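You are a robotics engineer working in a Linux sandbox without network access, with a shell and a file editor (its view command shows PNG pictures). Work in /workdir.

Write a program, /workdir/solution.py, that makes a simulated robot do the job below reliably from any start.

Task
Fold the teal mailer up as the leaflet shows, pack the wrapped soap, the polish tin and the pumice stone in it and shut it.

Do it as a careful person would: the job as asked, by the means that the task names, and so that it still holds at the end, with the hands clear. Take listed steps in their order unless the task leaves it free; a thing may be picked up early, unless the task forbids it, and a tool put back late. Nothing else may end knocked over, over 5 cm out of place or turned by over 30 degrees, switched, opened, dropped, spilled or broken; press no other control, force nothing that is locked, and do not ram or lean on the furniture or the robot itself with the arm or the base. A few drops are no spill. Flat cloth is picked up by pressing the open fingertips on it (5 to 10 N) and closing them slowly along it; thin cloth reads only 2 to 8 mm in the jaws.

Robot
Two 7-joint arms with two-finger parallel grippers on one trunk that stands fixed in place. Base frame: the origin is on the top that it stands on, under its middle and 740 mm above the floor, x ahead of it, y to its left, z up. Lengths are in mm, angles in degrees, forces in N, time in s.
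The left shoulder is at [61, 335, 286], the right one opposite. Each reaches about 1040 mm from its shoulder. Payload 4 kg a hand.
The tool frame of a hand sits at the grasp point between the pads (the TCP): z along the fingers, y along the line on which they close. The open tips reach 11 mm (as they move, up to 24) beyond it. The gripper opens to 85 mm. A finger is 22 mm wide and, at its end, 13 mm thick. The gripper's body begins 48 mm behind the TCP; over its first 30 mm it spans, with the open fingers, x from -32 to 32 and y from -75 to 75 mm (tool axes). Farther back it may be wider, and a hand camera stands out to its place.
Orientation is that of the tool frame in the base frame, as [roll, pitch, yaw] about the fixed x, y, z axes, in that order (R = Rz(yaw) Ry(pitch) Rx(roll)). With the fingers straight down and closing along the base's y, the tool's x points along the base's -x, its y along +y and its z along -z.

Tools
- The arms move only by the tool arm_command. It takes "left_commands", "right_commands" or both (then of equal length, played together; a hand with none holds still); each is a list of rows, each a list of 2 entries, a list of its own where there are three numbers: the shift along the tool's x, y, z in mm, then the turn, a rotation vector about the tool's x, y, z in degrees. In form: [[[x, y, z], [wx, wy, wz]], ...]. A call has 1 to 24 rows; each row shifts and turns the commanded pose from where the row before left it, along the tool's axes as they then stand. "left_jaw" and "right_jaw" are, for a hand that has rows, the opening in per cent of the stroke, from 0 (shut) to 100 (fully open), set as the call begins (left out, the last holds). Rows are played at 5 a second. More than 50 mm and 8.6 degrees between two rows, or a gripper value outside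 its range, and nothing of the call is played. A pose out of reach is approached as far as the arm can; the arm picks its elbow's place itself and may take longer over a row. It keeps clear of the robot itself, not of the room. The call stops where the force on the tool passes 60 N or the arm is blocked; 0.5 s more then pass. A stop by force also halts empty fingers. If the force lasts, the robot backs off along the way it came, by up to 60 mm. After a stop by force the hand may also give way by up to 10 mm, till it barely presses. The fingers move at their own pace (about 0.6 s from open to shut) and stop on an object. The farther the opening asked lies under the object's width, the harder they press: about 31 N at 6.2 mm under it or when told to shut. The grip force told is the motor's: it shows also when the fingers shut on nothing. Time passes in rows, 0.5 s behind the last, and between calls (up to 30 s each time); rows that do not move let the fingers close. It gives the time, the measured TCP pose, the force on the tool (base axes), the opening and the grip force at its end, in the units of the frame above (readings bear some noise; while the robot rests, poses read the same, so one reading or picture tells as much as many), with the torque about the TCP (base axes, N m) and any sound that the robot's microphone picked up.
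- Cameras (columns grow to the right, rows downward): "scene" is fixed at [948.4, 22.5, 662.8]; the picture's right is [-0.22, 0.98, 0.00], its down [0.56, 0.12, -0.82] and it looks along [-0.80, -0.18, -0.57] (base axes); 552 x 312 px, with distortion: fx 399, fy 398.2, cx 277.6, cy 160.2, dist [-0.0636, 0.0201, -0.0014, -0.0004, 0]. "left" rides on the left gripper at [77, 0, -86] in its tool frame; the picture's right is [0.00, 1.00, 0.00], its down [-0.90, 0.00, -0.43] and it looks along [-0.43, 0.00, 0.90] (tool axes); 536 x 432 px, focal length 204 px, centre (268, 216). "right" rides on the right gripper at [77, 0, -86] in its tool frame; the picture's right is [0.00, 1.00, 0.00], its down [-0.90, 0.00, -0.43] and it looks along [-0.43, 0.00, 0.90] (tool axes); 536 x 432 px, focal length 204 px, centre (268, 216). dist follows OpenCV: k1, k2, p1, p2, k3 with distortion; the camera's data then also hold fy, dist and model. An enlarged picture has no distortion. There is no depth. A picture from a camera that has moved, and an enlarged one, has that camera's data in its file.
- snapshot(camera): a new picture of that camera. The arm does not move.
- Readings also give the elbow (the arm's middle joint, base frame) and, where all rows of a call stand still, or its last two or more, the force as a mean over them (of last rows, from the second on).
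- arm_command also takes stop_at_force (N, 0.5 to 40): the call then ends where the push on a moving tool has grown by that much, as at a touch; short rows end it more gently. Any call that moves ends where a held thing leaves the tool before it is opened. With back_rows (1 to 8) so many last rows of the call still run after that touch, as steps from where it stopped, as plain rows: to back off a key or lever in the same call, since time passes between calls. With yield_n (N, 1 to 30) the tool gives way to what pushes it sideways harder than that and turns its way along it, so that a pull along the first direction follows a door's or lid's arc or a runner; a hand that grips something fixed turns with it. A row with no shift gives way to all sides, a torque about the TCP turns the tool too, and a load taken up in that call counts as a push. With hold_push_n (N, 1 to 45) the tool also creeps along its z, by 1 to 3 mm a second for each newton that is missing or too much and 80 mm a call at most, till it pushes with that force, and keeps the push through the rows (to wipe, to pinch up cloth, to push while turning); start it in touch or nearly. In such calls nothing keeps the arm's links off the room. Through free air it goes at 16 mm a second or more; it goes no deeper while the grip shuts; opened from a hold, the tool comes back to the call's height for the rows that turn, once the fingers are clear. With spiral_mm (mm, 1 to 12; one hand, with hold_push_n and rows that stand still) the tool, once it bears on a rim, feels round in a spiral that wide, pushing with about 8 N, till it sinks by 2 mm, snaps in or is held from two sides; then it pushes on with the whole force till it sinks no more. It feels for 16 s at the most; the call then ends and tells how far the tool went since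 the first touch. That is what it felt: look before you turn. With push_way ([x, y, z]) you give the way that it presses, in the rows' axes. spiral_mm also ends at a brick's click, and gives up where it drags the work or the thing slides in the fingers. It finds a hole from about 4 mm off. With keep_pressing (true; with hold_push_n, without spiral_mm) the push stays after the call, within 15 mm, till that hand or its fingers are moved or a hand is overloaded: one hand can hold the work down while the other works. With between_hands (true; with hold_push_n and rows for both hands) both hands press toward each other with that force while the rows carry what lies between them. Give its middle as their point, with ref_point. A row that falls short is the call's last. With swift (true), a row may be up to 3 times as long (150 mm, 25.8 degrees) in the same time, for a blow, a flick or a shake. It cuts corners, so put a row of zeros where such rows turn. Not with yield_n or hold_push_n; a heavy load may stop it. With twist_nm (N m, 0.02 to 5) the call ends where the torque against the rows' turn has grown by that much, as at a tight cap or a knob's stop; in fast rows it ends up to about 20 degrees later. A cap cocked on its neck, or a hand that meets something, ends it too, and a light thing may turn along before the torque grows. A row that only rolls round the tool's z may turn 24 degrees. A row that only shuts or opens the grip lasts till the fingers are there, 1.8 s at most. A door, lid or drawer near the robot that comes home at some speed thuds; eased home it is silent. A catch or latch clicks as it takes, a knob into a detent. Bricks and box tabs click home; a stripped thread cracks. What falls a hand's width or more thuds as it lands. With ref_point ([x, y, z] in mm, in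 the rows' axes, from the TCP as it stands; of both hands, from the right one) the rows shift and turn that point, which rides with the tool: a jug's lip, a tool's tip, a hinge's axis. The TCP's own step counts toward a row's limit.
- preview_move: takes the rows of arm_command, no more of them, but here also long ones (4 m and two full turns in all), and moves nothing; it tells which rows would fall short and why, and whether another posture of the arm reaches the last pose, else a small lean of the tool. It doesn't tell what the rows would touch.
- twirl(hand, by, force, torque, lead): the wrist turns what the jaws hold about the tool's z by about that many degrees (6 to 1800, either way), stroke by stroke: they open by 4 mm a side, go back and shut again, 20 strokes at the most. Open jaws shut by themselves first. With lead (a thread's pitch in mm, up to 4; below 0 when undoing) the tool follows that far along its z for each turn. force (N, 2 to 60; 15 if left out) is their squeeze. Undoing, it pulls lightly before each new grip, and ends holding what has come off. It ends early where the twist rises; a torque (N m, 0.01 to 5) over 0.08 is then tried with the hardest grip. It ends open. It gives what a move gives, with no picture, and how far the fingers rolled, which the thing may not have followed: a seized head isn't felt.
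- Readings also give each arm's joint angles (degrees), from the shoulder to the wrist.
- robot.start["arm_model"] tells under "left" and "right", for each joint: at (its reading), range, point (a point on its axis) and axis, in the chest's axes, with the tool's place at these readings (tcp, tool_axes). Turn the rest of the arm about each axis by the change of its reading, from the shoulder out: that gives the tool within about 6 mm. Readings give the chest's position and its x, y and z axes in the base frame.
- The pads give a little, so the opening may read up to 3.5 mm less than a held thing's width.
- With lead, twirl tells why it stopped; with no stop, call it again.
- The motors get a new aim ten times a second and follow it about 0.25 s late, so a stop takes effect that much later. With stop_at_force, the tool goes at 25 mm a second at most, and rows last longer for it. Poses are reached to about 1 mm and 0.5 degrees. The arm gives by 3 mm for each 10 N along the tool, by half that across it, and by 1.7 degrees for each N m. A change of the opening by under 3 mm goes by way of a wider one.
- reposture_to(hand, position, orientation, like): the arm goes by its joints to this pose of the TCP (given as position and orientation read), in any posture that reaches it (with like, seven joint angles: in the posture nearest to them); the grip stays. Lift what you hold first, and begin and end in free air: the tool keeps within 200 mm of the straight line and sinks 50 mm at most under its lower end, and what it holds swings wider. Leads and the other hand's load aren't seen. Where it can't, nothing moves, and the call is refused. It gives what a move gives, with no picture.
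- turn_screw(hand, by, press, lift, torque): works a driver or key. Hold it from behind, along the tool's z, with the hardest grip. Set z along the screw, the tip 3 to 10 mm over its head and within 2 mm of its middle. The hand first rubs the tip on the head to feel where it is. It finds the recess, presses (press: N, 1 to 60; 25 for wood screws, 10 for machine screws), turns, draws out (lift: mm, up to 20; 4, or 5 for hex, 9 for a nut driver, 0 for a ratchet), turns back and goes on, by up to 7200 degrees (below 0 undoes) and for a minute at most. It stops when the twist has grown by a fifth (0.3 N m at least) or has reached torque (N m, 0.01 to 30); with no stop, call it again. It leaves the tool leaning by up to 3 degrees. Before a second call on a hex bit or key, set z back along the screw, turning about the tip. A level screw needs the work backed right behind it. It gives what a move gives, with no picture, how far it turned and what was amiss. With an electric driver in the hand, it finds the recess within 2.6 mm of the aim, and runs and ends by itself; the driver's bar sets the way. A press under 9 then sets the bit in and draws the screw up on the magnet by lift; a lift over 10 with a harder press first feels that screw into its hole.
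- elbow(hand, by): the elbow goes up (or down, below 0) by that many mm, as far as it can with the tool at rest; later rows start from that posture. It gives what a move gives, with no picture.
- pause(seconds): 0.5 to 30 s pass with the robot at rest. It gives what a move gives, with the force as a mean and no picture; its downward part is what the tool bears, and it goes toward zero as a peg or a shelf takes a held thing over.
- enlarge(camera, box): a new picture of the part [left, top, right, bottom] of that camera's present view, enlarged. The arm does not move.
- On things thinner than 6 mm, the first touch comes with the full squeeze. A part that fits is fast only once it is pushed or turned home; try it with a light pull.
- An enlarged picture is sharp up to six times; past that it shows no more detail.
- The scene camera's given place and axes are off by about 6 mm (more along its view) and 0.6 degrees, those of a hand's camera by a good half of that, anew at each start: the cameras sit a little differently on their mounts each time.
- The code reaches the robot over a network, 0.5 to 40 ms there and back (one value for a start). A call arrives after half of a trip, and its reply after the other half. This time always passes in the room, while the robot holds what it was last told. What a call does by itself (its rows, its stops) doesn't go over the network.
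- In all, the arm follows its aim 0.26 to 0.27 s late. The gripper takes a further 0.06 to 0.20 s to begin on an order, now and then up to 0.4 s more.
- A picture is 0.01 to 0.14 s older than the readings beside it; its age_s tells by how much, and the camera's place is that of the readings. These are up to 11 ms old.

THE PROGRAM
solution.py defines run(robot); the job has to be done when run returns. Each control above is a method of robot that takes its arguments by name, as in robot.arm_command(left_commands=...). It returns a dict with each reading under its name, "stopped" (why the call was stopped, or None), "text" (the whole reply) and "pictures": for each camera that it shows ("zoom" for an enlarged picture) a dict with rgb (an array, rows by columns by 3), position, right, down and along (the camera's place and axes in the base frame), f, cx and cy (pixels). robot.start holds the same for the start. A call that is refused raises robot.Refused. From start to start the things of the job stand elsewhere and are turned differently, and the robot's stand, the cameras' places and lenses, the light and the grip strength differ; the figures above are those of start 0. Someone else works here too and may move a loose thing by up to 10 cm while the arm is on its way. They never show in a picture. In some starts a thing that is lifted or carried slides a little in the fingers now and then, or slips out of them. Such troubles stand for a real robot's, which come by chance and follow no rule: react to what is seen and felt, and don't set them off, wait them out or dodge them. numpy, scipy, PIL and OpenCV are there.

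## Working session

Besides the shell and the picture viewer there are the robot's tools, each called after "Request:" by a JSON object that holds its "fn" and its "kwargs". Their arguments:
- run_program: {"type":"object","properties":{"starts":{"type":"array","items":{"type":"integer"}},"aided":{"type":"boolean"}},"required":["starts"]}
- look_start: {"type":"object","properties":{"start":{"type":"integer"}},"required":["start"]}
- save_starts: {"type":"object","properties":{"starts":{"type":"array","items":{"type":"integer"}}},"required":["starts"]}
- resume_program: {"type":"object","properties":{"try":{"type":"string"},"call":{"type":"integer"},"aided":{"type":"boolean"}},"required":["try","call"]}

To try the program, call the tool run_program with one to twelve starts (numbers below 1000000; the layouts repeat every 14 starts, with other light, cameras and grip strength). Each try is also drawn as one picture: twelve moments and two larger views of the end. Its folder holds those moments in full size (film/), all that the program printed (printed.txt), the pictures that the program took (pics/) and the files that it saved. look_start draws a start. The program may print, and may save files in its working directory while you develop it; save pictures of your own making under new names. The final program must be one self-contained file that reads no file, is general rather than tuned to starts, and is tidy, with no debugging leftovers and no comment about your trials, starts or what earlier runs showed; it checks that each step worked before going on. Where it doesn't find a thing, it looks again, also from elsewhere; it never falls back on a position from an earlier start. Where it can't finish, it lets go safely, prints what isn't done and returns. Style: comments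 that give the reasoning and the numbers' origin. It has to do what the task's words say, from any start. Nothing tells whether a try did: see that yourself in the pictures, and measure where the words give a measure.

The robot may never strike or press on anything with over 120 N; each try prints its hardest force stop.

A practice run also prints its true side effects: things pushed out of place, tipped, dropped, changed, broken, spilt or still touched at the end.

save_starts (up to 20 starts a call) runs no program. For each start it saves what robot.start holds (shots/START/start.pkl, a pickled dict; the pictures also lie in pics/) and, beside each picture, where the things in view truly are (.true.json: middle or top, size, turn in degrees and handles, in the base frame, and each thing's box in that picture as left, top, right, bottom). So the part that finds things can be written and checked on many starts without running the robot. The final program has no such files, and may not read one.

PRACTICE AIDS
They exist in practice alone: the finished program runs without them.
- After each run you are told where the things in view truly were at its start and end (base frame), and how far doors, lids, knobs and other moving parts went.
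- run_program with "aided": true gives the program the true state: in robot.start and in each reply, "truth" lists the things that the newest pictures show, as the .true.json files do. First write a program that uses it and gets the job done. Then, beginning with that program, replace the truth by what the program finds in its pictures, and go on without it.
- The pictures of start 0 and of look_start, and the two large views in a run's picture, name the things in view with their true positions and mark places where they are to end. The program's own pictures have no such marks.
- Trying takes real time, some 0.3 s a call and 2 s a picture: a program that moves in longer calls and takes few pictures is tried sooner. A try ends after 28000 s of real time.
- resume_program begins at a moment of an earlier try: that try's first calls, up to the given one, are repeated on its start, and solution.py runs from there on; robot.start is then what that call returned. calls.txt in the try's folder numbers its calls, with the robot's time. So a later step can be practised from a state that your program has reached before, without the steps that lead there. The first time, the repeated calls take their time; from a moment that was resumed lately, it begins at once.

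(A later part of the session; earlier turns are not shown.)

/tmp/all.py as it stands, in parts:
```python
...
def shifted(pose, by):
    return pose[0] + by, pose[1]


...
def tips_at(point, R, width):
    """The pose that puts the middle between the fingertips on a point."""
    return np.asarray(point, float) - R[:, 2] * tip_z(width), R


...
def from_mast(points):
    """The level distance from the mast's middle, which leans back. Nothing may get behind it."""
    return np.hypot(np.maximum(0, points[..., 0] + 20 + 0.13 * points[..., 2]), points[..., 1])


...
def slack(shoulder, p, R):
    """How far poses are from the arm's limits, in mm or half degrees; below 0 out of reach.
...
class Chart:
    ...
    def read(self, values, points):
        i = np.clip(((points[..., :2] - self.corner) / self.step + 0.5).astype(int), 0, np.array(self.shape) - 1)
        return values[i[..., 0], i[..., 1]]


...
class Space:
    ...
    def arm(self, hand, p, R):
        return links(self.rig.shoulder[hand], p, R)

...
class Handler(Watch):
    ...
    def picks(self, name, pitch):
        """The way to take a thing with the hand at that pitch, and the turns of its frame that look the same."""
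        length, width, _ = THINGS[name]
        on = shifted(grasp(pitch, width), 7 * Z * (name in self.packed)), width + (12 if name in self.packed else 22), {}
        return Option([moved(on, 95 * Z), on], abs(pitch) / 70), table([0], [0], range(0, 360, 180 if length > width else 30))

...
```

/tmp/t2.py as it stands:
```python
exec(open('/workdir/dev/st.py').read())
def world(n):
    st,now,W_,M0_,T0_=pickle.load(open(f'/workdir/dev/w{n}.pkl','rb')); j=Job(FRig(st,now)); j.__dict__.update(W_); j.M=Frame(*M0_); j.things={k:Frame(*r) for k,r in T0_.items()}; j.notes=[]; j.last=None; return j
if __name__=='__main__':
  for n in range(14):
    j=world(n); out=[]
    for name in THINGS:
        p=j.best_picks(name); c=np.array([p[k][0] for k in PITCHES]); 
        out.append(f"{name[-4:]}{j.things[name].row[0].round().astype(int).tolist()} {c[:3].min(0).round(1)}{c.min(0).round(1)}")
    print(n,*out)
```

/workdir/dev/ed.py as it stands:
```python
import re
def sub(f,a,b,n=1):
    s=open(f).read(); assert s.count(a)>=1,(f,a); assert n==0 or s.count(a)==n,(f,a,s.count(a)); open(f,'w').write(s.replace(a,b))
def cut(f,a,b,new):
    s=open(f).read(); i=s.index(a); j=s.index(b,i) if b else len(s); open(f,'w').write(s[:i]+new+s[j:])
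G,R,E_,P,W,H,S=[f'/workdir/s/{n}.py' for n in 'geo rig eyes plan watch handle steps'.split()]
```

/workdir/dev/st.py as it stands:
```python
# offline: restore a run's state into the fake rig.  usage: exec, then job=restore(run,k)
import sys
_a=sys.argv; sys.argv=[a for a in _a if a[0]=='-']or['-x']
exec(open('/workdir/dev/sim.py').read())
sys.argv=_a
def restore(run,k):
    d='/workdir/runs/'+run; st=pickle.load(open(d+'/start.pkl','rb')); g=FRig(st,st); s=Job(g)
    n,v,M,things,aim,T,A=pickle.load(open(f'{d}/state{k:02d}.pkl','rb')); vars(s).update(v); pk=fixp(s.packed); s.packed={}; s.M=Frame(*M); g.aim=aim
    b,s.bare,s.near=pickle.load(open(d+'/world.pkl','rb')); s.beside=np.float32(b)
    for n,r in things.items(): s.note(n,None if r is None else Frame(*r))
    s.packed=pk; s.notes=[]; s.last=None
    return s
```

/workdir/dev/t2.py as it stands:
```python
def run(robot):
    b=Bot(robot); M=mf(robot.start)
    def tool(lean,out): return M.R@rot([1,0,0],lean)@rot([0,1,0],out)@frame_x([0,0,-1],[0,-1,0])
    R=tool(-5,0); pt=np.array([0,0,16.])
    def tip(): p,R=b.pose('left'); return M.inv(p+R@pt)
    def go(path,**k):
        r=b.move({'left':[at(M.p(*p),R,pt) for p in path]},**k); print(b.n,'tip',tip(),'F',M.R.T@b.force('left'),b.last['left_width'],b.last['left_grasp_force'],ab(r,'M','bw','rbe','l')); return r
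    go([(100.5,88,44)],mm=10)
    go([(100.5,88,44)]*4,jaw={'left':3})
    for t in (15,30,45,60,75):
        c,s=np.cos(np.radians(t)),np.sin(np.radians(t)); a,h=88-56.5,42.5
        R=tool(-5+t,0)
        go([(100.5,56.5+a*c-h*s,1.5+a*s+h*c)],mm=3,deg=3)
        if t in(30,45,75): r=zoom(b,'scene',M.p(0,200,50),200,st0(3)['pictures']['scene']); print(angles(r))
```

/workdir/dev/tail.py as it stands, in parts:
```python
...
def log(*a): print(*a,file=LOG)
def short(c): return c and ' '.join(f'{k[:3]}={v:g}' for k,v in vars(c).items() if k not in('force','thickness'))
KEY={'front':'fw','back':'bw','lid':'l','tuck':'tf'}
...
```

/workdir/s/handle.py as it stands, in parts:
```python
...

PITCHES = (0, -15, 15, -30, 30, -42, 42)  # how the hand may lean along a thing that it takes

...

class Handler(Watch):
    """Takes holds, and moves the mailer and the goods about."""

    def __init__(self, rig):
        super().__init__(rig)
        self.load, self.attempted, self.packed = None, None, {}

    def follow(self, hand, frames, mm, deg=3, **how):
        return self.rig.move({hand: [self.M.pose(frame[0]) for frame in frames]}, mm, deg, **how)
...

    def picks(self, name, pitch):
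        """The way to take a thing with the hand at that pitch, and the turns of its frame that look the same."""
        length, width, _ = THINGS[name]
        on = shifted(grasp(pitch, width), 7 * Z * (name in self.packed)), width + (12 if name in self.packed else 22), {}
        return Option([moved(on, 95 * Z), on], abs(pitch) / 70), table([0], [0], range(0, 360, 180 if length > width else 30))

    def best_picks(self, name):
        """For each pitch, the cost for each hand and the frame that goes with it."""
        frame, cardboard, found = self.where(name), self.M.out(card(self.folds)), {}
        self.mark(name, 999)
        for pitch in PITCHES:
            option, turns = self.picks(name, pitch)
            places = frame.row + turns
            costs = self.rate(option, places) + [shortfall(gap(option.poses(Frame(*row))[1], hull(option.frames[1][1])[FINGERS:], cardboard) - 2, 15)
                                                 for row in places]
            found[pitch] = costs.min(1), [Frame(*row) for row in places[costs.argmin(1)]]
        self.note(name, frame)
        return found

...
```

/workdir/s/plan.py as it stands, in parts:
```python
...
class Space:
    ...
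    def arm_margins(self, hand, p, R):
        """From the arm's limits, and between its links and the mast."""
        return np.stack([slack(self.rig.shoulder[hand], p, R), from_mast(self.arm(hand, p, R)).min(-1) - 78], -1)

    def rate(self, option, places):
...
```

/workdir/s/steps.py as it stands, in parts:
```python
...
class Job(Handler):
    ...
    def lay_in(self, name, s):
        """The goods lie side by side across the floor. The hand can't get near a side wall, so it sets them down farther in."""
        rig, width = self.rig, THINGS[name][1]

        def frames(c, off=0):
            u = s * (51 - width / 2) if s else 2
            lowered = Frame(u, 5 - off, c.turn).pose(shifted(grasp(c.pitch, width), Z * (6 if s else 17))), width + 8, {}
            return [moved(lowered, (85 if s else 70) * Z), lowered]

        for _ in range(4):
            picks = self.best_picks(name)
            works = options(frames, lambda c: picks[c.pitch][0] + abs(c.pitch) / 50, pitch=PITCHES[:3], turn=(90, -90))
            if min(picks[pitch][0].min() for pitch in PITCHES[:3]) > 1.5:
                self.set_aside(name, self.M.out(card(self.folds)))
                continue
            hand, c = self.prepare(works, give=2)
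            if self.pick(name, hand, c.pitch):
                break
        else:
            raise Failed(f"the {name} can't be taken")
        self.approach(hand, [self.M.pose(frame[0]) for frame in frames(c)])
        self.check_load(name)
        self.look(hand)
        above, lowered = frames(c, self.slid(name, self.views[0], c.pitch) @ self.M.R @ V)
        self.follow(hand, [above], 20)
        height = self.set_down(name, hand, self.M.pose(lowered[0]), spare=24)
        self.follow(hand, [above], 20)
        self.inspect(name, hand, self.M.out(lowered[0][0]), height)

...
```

View /tmp/m.png

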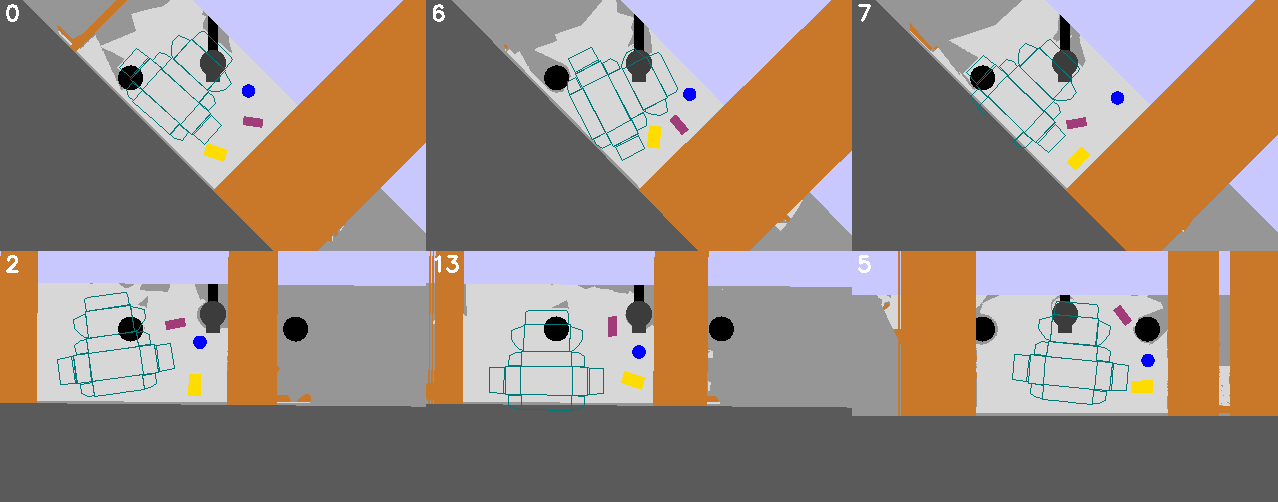

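```bash
cd /workdir; cat > /tmp/ed4.py <<'E'
exec(open('dev/ed.py').read())
cut(H,'PITCHES = ','class Handler','''# How the hand may lean along a thing that it takes, and across it. Only the first three fit into the mailer.
LEANS = [(pitch, roll) for roll in (0, -12, 12) for pitch in (0, -15, 15, -30, 30, -42, 42)]


def grasp(lean, width):
    """In a thing's own frame: the fingers across it, their lowest corner 4 mm over the bench once they are shut on it."""
    R = tool(0, *lean[::-1])
    lowest_corner = 9 - 11 * abs(R[2, 0]) - width / 2 * abs(R[2, 1])
    return shifted(tips_at((0, 0, 9), R, width), R[:, 2] * (lowest_corner - 4) / -R[2, 2])


''')
src=open(H).read()
src=src.replace('''def picks(self, name, pitch):
        """The way to take a thing with the hand at that pitch,''','''def picks(self, name, lean):
        """The way to take a thing with the hand at that lean,''').replace('"""For each pitch,','"""For each lean,')
src=src.replace("abs(pitch) / 70","abs(lean[0]) / 70 + abs(lean[1]) / 15").replace("(12 if name in self.packed else 22)","(12 if name in self.packed else 17)")
import re
head,tail=src.split('class Handler'); tail=re.sub(r'\bpitch\b','lean',tail).replace('PITCHES','LEANS'); open(H,'w').write(head+'class Handler'+tail)
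src=open(S).read(); src=src.replace('abs(c.pitch) / 50, pitch=','abs(c.lean[0]) / 50, lean=').replace('c.pitch','c.lean').replace('picks[pitch][0].min() for pitch in','picks[lean][0].min() for lean in').replace('PITCHES','LEANS'); open(S,'w').write(src)
sub(P,'''        """From the arm's limits, and between its links and the mast."""
        return np.stack([slack(self.rig.shoulder[hand], p, R), from_mast(self.arm(hand, p, R)).min(-1) - 78], -1)
''','''        """From the arm's limits, between its links and the mast, and from the sector behind its shoulder."""
        shoulder = self.rig.shoulder[hand]
        outward = np.degrees(np.arctan2((p[..., 1] - shoulder[1]) * np.sign(shoulder[1]), p[..., 0] - shoulder[0]))
        return np.stack([slack(shoulder, p, R), from_mast(self.arm(hand, p, R)).min(-1) - 78, 4 * (118 - abs(outward - 12))], -1)
''')
for f in ('dev/tail.py','dev/sim.py'):
    s=open(f).read().replace("f'{k[:3]}={v:g}'","f'{k[:3]}={v}'"); open(f,'w').write(s)
E
python3 /tmp/ed4.py; sed -i 's/PITCHES/LEANS/' /tmp/t2.py; python3 /tmp/t2.py | sed 's/, /,/g; s/  */ /g' | grep '^5\|^7\|^13'; export OMP_NUM_THREADS=1; (python3 dev/sim.py 0 6 7 -v -t -s3 > /tmp/simB.txt 2>&1 &); python3 dev/sim.py 2 13 -v -s3 > /tmp/simC.txt 2>&1; sleep 45; cat /tmp/simB.txt /tmp/simC.txt | sed 's/  */ /g' | cut -c1-170 | awk '/^==/{n=0} /Could not/{n++} n<1||/Could not/&&n==1' | grep -v "^ slack" 
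```

```text
5 soap[291,307,91] [1.1 0.1][0.4 0.1] tin[186,332,0] [inf 0.4][0.5 0.4] tone[6,231,37] [inf inf][inf 1.2]
7 soap[382,54,139] [2.4 2.4][2.4 2.4] tin[140,210,0] [inf 0.][0.4 0. ] tone[241,46,100] [0. 0.][0. 0.]
13 soap[265,-24,72] [0. 0.4][0. 0.4] tin[152,0,0] [0.7 0.7][0.5 0.7] tone[50,-107,1] [inf inf][1.2 1.6]
Traceback (most recent call last):
 File "/workdir/dev/sim.py", line 98, in <module>
 try: run(None)
 ~~~^^^^^^
 File "/tmp/all.py", line 2027, in run
 if not job.complete(stage):
 ~~~~~~~~~~~~^^^^^^^
 File "/workdir/dev/sim.py", line 87, in complete
 return s.g<=STOP and super().complete(stage)
 ~~~~~~~~~~~~~~~~^^^^^^^
 File "/tmp/all.py", line 2012, in complete
 self.attempt(step)
 ~~~~~~~~~~~~^^^^^^
 File "/workdir/dev/sim.py", line 89, in attempt
 s.notes=[]; s.last=None; t=time.time(); super().attempt(step)
 ~~~~~~~~~~~~~~~^^^^^^
 File "/tmp/all.py", line 1997, in attempt
 step.do()
 ~~~~~~~^^
 File "/tmp/all.py", line 1582, in fold_front
 hand, c = self.prepare(works, holds, 44, give=0, spacing=50 if lifting else 160)
 ~~~~~~~~~~~~^^^^^^^^^^^^^^^^^^^^^^^^^^^^^^^^^^^^^^^^^^^^^^^^^^^^^^^^^^
 File "/tmp/all.py", line 1347, in prepare
 self.set_aside(blocking, np.vstack(used))
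 ~~~~~~~~~~~~~~^^^^^^^^^^^^^^^^^^^^^^^^^^^
 File "/workdir/dev/sim.py", line 71, in set_aside
 super().set_aside(name,used); s.notes.append(f'{name[-5:]}->{s.things[name].c[:2].round().astype(int).tolist()}')
 ~~~~~~~~~~~~~~~~~^^^^^^^^^^^
 File "/tmp/all.py", line 1497, in set_aside
 base += self.rate(self.picks(name, 0)[0], places).min(0)
 ~~~~~~~~~~^^^^^^^^^
 File "/tmp/all.py", line 1378, in picks
 on = shifted(grasp(lean, width), 7 * Z * (name in self.packed)), width + (12 if name in self.packed else 17), {}
 ~~~~~^^^^^^^^^^^^^
 File "/tmp/all.py", line 1207, in grasp
 R = tool(0, *lean[::-1])
 ~~~~^^^^^^
TypeError: 'int' object is not subscriptable
== layout 0 [ 136. -167. 48.]
 plan 3.30 at [ 180.7 -212.1 47.7] right [u=70 cam=180 sid=0 for=25] hold [u=70 v=29 cam=-45 for=-15 sid=0] 3.6s
 plan 1.21 at [ 180.7 -212.1 47.7] stay right [u=70 cam=0 sid=0 for=25] hold [u=70 v=29 cam=-135 for=-15 sid=0] 1.6s
 lift the front wall 1.21 r 5s carryL(0.2)->[181, -212, 48]
 plan 4.81 at [ 195.7 -137.1 47.7] right [u=70 cam=0 sid=0 for=25] hold [u=-45 v=25 cam=180 for=0 sid=0] 3.8s
 cpu 10 robot 49
Traceback (most recent call last):
 File "/workdir/dev/sim.py", line 98, in <module>
 try: run(None)
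 ~~~^^^^^^
 File "/tmp/all.py", line 2027, in run
 if not job.complete(stage):
 ~~~~~~~~~~~~^^^^^^^
 File "/workdir/dev/sim.py", line 87, in complete
 return s.g<=STOP and super().complete(stage)
 ~~~~~~~~~~~~~~~~^^^^^^^
 File "/tmp/all.py", line 2012, in complete
 self.attempt(step)
 ~~~~~~~~~~~~^^^^^^
 File "/workdir/dev/sim.py", line 89, in attempt
 s.notes=[]; s.last=None; t=time.time(); super().attempt(step)
 ~~~~~~~~~~~~~~~^^^^^^
 File "/tmp/all.py", line 1997, in attempt
 step.do()
 ~~~~~~~^^
 File "/tmp/all.py", line 1582, in fold_front
 hand, c = self.prepare(works, holds, 44, give=0, spacing=50 if lifting else 160)
 ~~~~~~~~~~~~^^^^^^^^^^^^^^^^^^^^^^^^^^^^^^^^^^^^^^^^^^^^^^^^^^^^^^^^^^
 File "/tmp/all.py", line 1347, in prepare
 self.set_aside(blocking, np.vstack(used))
 ~~~~~~~~~~~~~~^^^^^^^^^^^^^^^^^^^^^^^^^^^
 File "/workdir/dev/sim.py", line 71, in set_aside
 super().set_aside(name,used); s.notes.append(f'{name[-5:]}->{s.things[name].c[:2].round().astype(int).tolist()}')
 ~~~~~~~~~~~~~~~~~^^^^^^^^^^^
 File "/tmp/all.py", line 1497, in set_aside
 base += self.rate(self.picks(name, 0)[0], places).min(0)
 ~~~~~~~~~~^^^^^^^^^
 File "/tmp/all.py", line 1378, in picks
 on = shifted(grasp(lean, width), 7 * Z * (name in self.packed)), width + (12 if name in self.packed else 17), {}
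 ~~~~~^^^^^^^^^^^^^
 File "/tmp/all.py", line 1207, in grasp
 R = tool(0, *lean[::-1])
 ~~~~^^^^^^
TypeError: 'int' object is not subscriptable
== layout 6 [ 164. -127. 28.]
 plan 4.01 at [ 209.4 -141.8 27.9] right [u=70 cam=0 sid=0 for=25] hold [u=70 v=29 cam=-135 for=-15 sid=0] 2.7s
 cpu 3 robot 0
Traceback (most recent call last):
 File "/workdir/dev/sim.py", line 98, in <module>
 try: run(None)
 ~~~^^^^^^
 File "/tmp/all.py", line 2027, in run
 if not job.complete(stage):
 ~~~~~~~~~~~~^^^^^^^
 File "/workdir/dev/sim.py", line 87, in complete
 return s.g<=STOP and super().complete(stage)
 ~~~~~~~~~~~~~~~~^^^^^^^
 File "/tmp/all.py", line 2012, in complete
 self.attempt(step)
 ~~~~~~~~~~~~^^^^^^
 File "/workdir/dev/sim.py", line 89, in attempt
 s.notes=[]; s.last=None; t=time.time(); super().attempt(step)
 ~~~~~~~~~~~~~~~^^^^^^
 File "/tmp/all.py", line 1997, in attempt
 step.do()
 ~~~~~~~^^
 File "/tmp/all.py", line 1608, in raise_back
 hand, c = self.prepare(pinches(frames=frames), holds, 30, overhang=45, shared=8)
 ~~~~~~~~~~~~^^^^^^^^^^^^^^^^^^^^^^^^^^^^^^^^^^^^^^^^^^^^^^^^^^^^^^^^^^
 File "/tmp/all.py", line 1347, in prepare
 self.set_aside(blocking, np.vstack(used))
 ~~~~~~~~~~~~~~^^^^^^^^^^^^^^^^^^^^^^^^^^^
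 File "/workdir/dev/sim.py", line 71, in set_aside
 super().set_aside(name,used); s.notes.append(f'{name[-5:]}->{s.things[name].c[:2].round().astype(int).tolist()}')
 ~~~~~~~~~~~~~~~~~^^^^^^^^^^^
 File "/tmp/all.py", line 1497, in set_aside
 base += self.rate(self.picks(name, 0)[0], places).min(0)
 ~~~~~~~~~~^^^^^^^^^
 File "/tmp/all.py", line 1378, in picks
 on = shifted(grasp(lean, width), 7 * Z * (name in self.packed)), width + (12 if name in self.packed else 17), {}
 ~~~~~^^^^^^^^^^^^^
 File "/tmp/all.py", line 1207, in grasp
 R = tool(0, *lean[::-1])
 ~~~~^^^^^^
TypeError: 'int' object is not subscriptable
== layout 7 [ 166. -194. 46.]
 plan 2.62 at [ 195.9 -194.3 45.7] right [u=70 cam=0 sid=0 for=25] hold [u=70 v=29 cam=-135 for=-15 sid=0] 3.4s
 plan 0.93 at [ 195.9 -194.3 45.7] stay right [u=70 cam=0 sid=0 for=25] hold [u=70 v=29 cam=-135 for=-15 sid=0] 1.3s
 lift the front wall 0.93 r 5s carryL(0.2)->[196, -194, 46]
 plan 3.93 at [ 225.9 -179.3 45.7] right [u=70 cam=0 sid=0 for=25] hold [u=-45 v=25 cam=180 for=0 sid=0] 3.0s
 plan 2.14 at [ 225.9 -179.3 45.7] stay right [u=70 cam=0 sid=0 for=25] hold [u=-45 v=25 cam=180 for=0 sid=0] 1.9s
 fold the front wall 2.14 r 5s carryL(0.2)->[226, -179, 46]
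 plan 3.97 at [ 244.4 -142.6 -0. ] right [u=70 v=-56.5 cam=0 for=0 sid=15] hold [u=-50 v=88 cam=90 for=-16 sid=0] 4.5s
 cpu 17 robot 93
Traceback (most recent call last):
 File "/workdir/dev/sim.py", line 98, in <module>
 try: run(None)
 ~~~^^^^^^
 File "/tmp/all.py", line 2027, in run
 if not job.complete(stage):
 ~~~~~~~~~~~~^^^^^^^
 File "/workdir/dev/sim.py", line 87, in complete
 return s.g<=STOP and super().complete(stage)
 ~~~~~~~~~~~~~~~~^^^^^^^
 File "/tmp/all.py", line 2012, in complete
 self.attempt(step)
 ~~~~~~~~~~~~^^^^^^
 File "/workdir/dev/sim.py", line 89, in attempt
 s.notes=[]; s.last=None; t=time.time(); super().attempt(step)
 ~~~~~~~~~~~~~~~^^^^^^
 File "/tmp/all.py", line 1997, in attempt
 step.do()
 ~~~~~~~^^
 File "/tmp/all.py", line 1608, in raise_back
 hand, c = self.prepare(pinches(frames=frames), holds, 30, overhang=45, shared=8)
 ~~~~~~~~~~~~^^^^^^^^^^^^^^^^^^^^^^^^^^^^^^^^^^^^^^^^^^^^^^^^^^^^^^^^^^
 File "/tmp/all.py", line 1347, in prepare
 self.set_aside(blocking, np.vstack(used))
 ~~~~~~~~~~~~~~^^^^^^^^^^^^^^^^^^^^^^^^^^^
 File "/workdir/dev/sim.py", line 71, in set_aside
 super().set_aside(name,used); s.notes.append(f'{name[-5:]}->{s.things[name].c[:2].round().astype(int).tolist()}')
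 ~~~~~~~~~~~~~~~~~^^^^^^^^^^^
 File "/tmp/all.py", line 1497, in set_aside
 base += self.rate(self.picks(name, 0)[0], places).min(0)
 ~~~~~~~~~~^^^^^^^^^
 File "/tmp/all.py", line 1378, in picks
 on = shifted(grasp(lean, width), 7 * Z * (name in self.packed)), width + (12 if name in self.packed else 17), {}
 ~~~~~^^^^^^^^^^^^^
 File "/tmp/all.py", line 1207, in grasp
 R = tool(0, *lean[::-1])
 ~~~~^^^^^^
TypeError: 'int' object is not subscriptable
== layout 2 [ 203. -387. 98.]
 plan 2.00 at [ 202.7 -387.4 98. ] stay left [u=-40 cam=180 sid=15 for=5] hold [u=-45 v=29 cam=-90 for=-15 sid=-30] 2.6s
 lift the front wall 2.00 l 3s
 plan 1.36 at [ 202.7 -387.4 98. ] stay left [u=70 cam=180 sid=0 for=25] hold [u=-20 v=25 cam=90 for=0 sid=-30] 1.4s
 fold the front wall 1.36 l 2s
 plan 8.54 at [ 315.4 -194.8 74.5] right [u=-70 v=-56.5 cam=0 for=0 sid=15] hold [u=-50 v=88 cam=135 for=-16 sid=40] 3.4s
 cpu 10 robot 59
Traceback (most recent call last):
 File "/workdir/dev/sim.py", line 98, in <module>
 try: run(None)
 ~~~^^^^^^
 File "/tmp/all.py", line 2027, in run
 if not job.complete(stage):
 ~~~~~~~~~~~~^^^^^^^
 File "/workdir/dev/sim.py", line 87, in complete
 return s.g<=STOP and super().complete(stage)
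 ~~~~~~~~~~~~~~~~^^^^^^^
 File "/tmp/all.py", line 2012, in complete
 self.attempt(step)
 ~~~~~~~~~~~~^^^^^^
 File "/workdir/dev/sim.py", line 89, in attempt
 s.notes=[]; s.last=None; t=time.time(); super().attempt(step)
 ~~~~~~~~~~~~~~~^^^^^^
 File "/tmp/all.py", line 1997, in attempt
 step.do()
 ~~~~~~~^^
 File "/tmp/all.py", line 1608, in raise_back
 hand, c = self.prepare(pinches(frames=frames), holds, 30, overhang=45, shared=8)
 ~~~~~~~~~~~~^^^^^^^^^^^^^^^^^^^^^^^^^^^^^^^^^^^^^^^^^^^^^^^^^^^^^^^^^^
 File "/tmp/all.py", line 1347, in prepare
 self.set_aside(blocking, np.vstack(used))
 ~~~~~~~~~~~~~~^^^^^^^^^^^^^^^^^^^^^^^^^^^
 File "/workdir/dev/sim.py", line 71, in set_aside
 super().set_aside(name,used); s.notes.append(f'{name[-5:]}->{s.things[name].c[:2].round().astype(int).tolist()}')
 ~~~~~~~~~~~~~~~~~^^^^^^^^^^^
 File "/tmp/all.py", line 1497, in set_aside
 base += self.rate(self.picks(name, 0)[0], places).min(0)
 ~~~~~~~~~~^^^^^^^^^
 File "/tmp/all.py", line 1378, in picks
 on = shifted(grasp(lean, width), 7 * Z * (name in self.packed)), width + (12 if name in self.packed else 17), {}
 ~~~~~^^^^^^^^^^^^^
 File "/tmp/all.py", line 1207, in grasp
 R = tool(0, *lean[::-1])
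 ~~~~^^^^^^
TypeError: 'int' object is not subscriptable
== layout 13 [ 270. -368. 89.]
 plan 2.91 at [ 224.5 -412.9 89.5] right [u=40 cam=180 sid=0 for=25] hold [u=70 v=29 cam=-90 for=0 sid=30] 4.2s
 !! slack left -11 let_go 1240
 plan 1.54 at [ 224.5 -412.9 89.5] stay right [u=40 cam=180 sid=0 for=25] hold [u=70 v=29 cam=-90 for=0 sid=30] 1.7s
 lift the front wall 1.54 r 6s carryL(0.5)->[225, -413, 89]
 plan 1.21 at [ 224.5 -412.9 89.5] stay right [u=-70 cam=180 sid=0 for=25] hold [u=20 v=25 cam=-90 for=0 sid=30] 2.3s
 fold the front wall 1.21 r 2s
 plan 6.78 at [ 292.8 -218.6 59.5] right [u=-70 v=-56.5 cam=0 for=0 sid=15] hold [u=50 v=88 cam=90 for=-16 sid=20] 3.5s
 cpu 15 robot 68
```

```bash
cd /workdir && wc -l s/*.py && cat b && cat mk && cat dev/sim.py | head -120
```

```text
   257 s/eyes.py
   273 s/geo.py
   336 s/handle.py
   312 s/plan.py
   213 s/rig.py
   525 s/steps.py
   114 s/watch.py
  2030 total
#!/bin/bash
# b [RESUME_DIR STEP [STOP]] : dev build
cd /workdir
if [ -n "$2" ] && [ "$1" != "-" ]; then d=$(ls -d runs/$1_start* | head -1); [ -d "runs/$1" ] && d=runs/$1; echo "RESUME=('$d',$2); STOP=${3:-99}" > /tmp/cfg.py; python3 -c "
import pickle;print('$d call',pickle.load(open('$d/state%02d.pkl'%$2,'rb'))[0])"; else echo "STOP=${2:-99}" > /tmp/cfg.py; fi
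./mk s/geo.py s/rig.py s/eyes.py s/plan.py s/watch.py s/handle.py s/steps.py dev/dbg.py /tmp/cfg.py dev/tail.py
#!/bin/bash
cat "$@" > solution.py && python3 -m py_compile solution.py && echo built
import sys,time,traceback
src=''.join(open(f'/workdir/s/{f}.py').read() for f in ('geo','rig','eyes','plan','watch','handle','steps'))
open('/tmp/all.py','w').write(src); exec(compile(src,'/tmp/all.py','exec'))
exec(open('/workdir/dev/dbg.py').read())
VERB='-v' in sys.argv; STOP=int(([a[2:] for a in sys.argv if a[:2]=='-s']+[99])[0])
def short(c): return c and ' '.join(f'{k[:3]}={v}' for k,v in vars(c).items() if k not in('force','thickness'))
class FRig(Rig):
    def __init__(s,st,now):
        super().__init__(SimpleNamespace(start=st)); s.now=now; s.aim={h:Rig.pose(s,h) for h in HANDS}; s.w=dict.fromkeys(HANDS,85); s.t=0
    def pose(s,h): return s.aim[h] if hasattr(s,'aim') else Rig.pose(s,h)
    def parts(s,c): return []
    def call(s,name,**k): s.t+=k.get('seconds',0)
    def move(s,paths,mm=45,deg=8,jaws=None,**o):
        for h,p in paths.items():
            ps=between(s.aim[h],p,mm,deg); s.t+=.2*len(ps)+.5
            sl=slack(s.shoulder[h],*stacked(ps)).min()
            if sl<-8: print('      !! slack',h,round(sl),traceback.extract_stack()[-3].name,traceback.extract_stack()[-3].lineno)
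            s.aim[h]=p[-1]
        s.w.update(jaws or {}); s.heard+='click'; return True
    def width(s,h):
        if s.w[h]==0 and s.loaded==h: return THINGS[s.job.load[0]][1]
        if s.w[h]==0 and s.job.grips[h]: return s.job.grips[h].thickness
        return s.w[h] or 2
    def bear(s,h,f): return -14*Z if f==20 and not s.job.grips[h] else 0*Z
    def reaches(s,h,p): return True
    def settle(s,h): pass
    def straighten(s,h): pass
def diag(s,works,holds,give=5,overhang=0,shared=None,**k):
    rest=card(s.folds); print('folds',s.folds)
    moved = [state[size(state - rest) > 4] for state in (card({**s.folds, **folds}) for _, _, folds in works[0].frames)]
    moving, held = thinned(np.vstack(moved), 6), thinned(np.vstack([rest, *moved[:shared]]), 6)
    places,_=s.places(); places=places[:1500]
    for o in works[:24]:
        print('W',short(o.choice),'gaps',np.array([gap(pose, hull(width)[FINGERS:], card({**s.folds, **folds})) for pose, width, folds in o.frames]).round(),'rate',s.rate(o,places).min(1).round(2),s.rate(o,s.M.row)[:,0].round(2))
    ok=[o for o in holds if gap(o.frames[-1][0], hull(o.frames[-1][1])[FINGERS:], held)>1.5]
    print('holds fitting',len(ok),'of',len(holds))
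    res=[]
    for w in works[::max(1,len(works)//20)]:
        for h in ok[::max(1,len(ok)//40)]:
            res.append((min(hand_gap(pose,width,*h.frames[-1][:2]) for pose,width,_ in w.frames[:shared]),short(w.choice),short(h.choice)))
    for r in sorted(res)[::-1][:8]: print(r)
    print('card',crowding(s.card_margins(places,np.vstack([rest,moving]))).min(), dict(zip(OBSTACLES,s.card_margins(s.M.row,moving)[0].round())))
class SJob(Job):
    def __init__(s,rig):
        super().__init__(rig); rig.job=s
    def survey(s):
        s.__dict__.update(W); s.M=Frame(*M0); s.things={k:Frame(*r) for k,r in T0.items()}
    def look(s,*h,states=({},)):
        s.folds.update(states[0]); s.views=[None]
        if ('back ear',1) in states[0]: s.folds['back']=72
    def snap(s,c): pass
    def spot(s,name,views,centre,*a):
        if s.holds(centre): s.note(name,Frame(*centre[:2],s.where(name).yaw))
        return True
    def zoom(s,*a): pass
    def slid(s,*a): return 0*Z
    views=[None]
    def bite(s,*a): return 0*Z
    def choose(s,*a,**k):
        t=time.time()
        try: p=super().choose(*a,**k); s.last=p
        except Failed:
            if '-d' in sys.argv: diag(s,*a,**k); sys.exit()
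            raise
        if '-D' in sys.argv and p.cost>2: diag(s,*a,**k)
        if VERB: print(f'      plan {p.cost:.2f} at {p.place.row[0]} {"stay" if p.place is s.M else ""} {p.hand} [{short(p.work.choice)}] hold [{p.hold and short(p.hold.choice)}] {time.time()-t:.1f}s')
        return p
    def bring(s,leg):
        s.notes.append(f'carry{leg.hand[0].upper()}({leg.cost:.1f})->{leg.places[-1].round().astype(int).tolist()}'); super().bring(leg)
    def set_aside(s,name,used):
        super().set_aside(name,used); s.notes.append(f'{name[-5:]}->{s.things[name].c[:2].round().astype(int).tolist()}')
    def reassess(s): pass
    def travel(s,hand,poses,width=None):
        try: return super().travel(hand,poses,width)
        except Failed:
            if '-t' in sys.argv and traceback.extract_stack()[-2].name!='go_to_best':
                rig=s.rig; partner=other(hand); w=rig.width(hand) if width is None else width
                print('NO WAY',hand,'from',rig.aim[hand][0].round(),round(bearing(rig.aim[hand][1][:,0])),'to',poses[0][0].round(),round(bearing(poses[0][1][:,0])),poses[0][1][:,2].round(2),'partner',rig.aim[partner][0].round(),rig.aim[partner][1][:,2].round(2),s.grips[partner] and short(s.grips[partner]),s.M.row[0])
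                for path in list(s.ways(hand,poses[0]))[::5][:14]:
                    ps=[rig.aim[hand]]+between(rig.aim[hand],path,30,10); p,R=stacked(ps); cb=s.M.out(card(s.folds))
                    f=lambda m:'%d(%d,%d)@%.1f'%(m.min(),m[0],m[-1],m.argmin()/len(m))
                    am=s.arm_margins(hand,p,R); mg=s.margins(skin_at(round(w))@R.transpose(0,2,1)+p[:,None])
                    print('   slack',f(am[:,0]),'mast',f(am[:,1]),list(OBSTACLES)[mg.min(0).argmin()],f(mg[:,mg.min(0).argmin()]),'arm',f(arm_gap(s.arm(hand,p,R),s.arm(partner,*rig.aim[partner]))),'card',f(np.array([gap(q,hull(w),cb) for q in ps])),'hand',f(np.array([hand_gap(q,w,rig.aim[partner],rig.width(partner)) for q in ps])))
            raise
    def complete(s,stage):
        s.g=getattr(s,'g',0)+1
        return s.g<=STOP and super().complete(stage)
    def attempt(s,step):
        s.notes=[]; s.last=None; t=time.time(); super().attempt(step)
        if s.last and (VERB or s.notes or s.last.cost>1.3): print(f'  {step.name[-22:]:22} {s.last.cost:.2f} {s.last.hand[0]} {time.time()-t:.0f}s',*s.notes)
Job=SJob
_print=print
def print(*a,**k):
    if a[0]!='Not done:': _print(*a,**k)
for n in [int(a) for a in sys.argv[1:] if a[0]!='-']:
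    st,now,W,M0,T0=pickle.load(open(f'/workdir/dev/w{n}.pkl','rb'))
    g=FRig(st,now); Rig_=Rig; Rig=lambda r:g; t=time.time(); print('== layout',n,M0.round())
    try: run(None)
    except Exception: traceback.print_exc()
    Rig=Rig_; print('  cpu',round(time.time()-t),'robot',round(g.t),flush=True)
```

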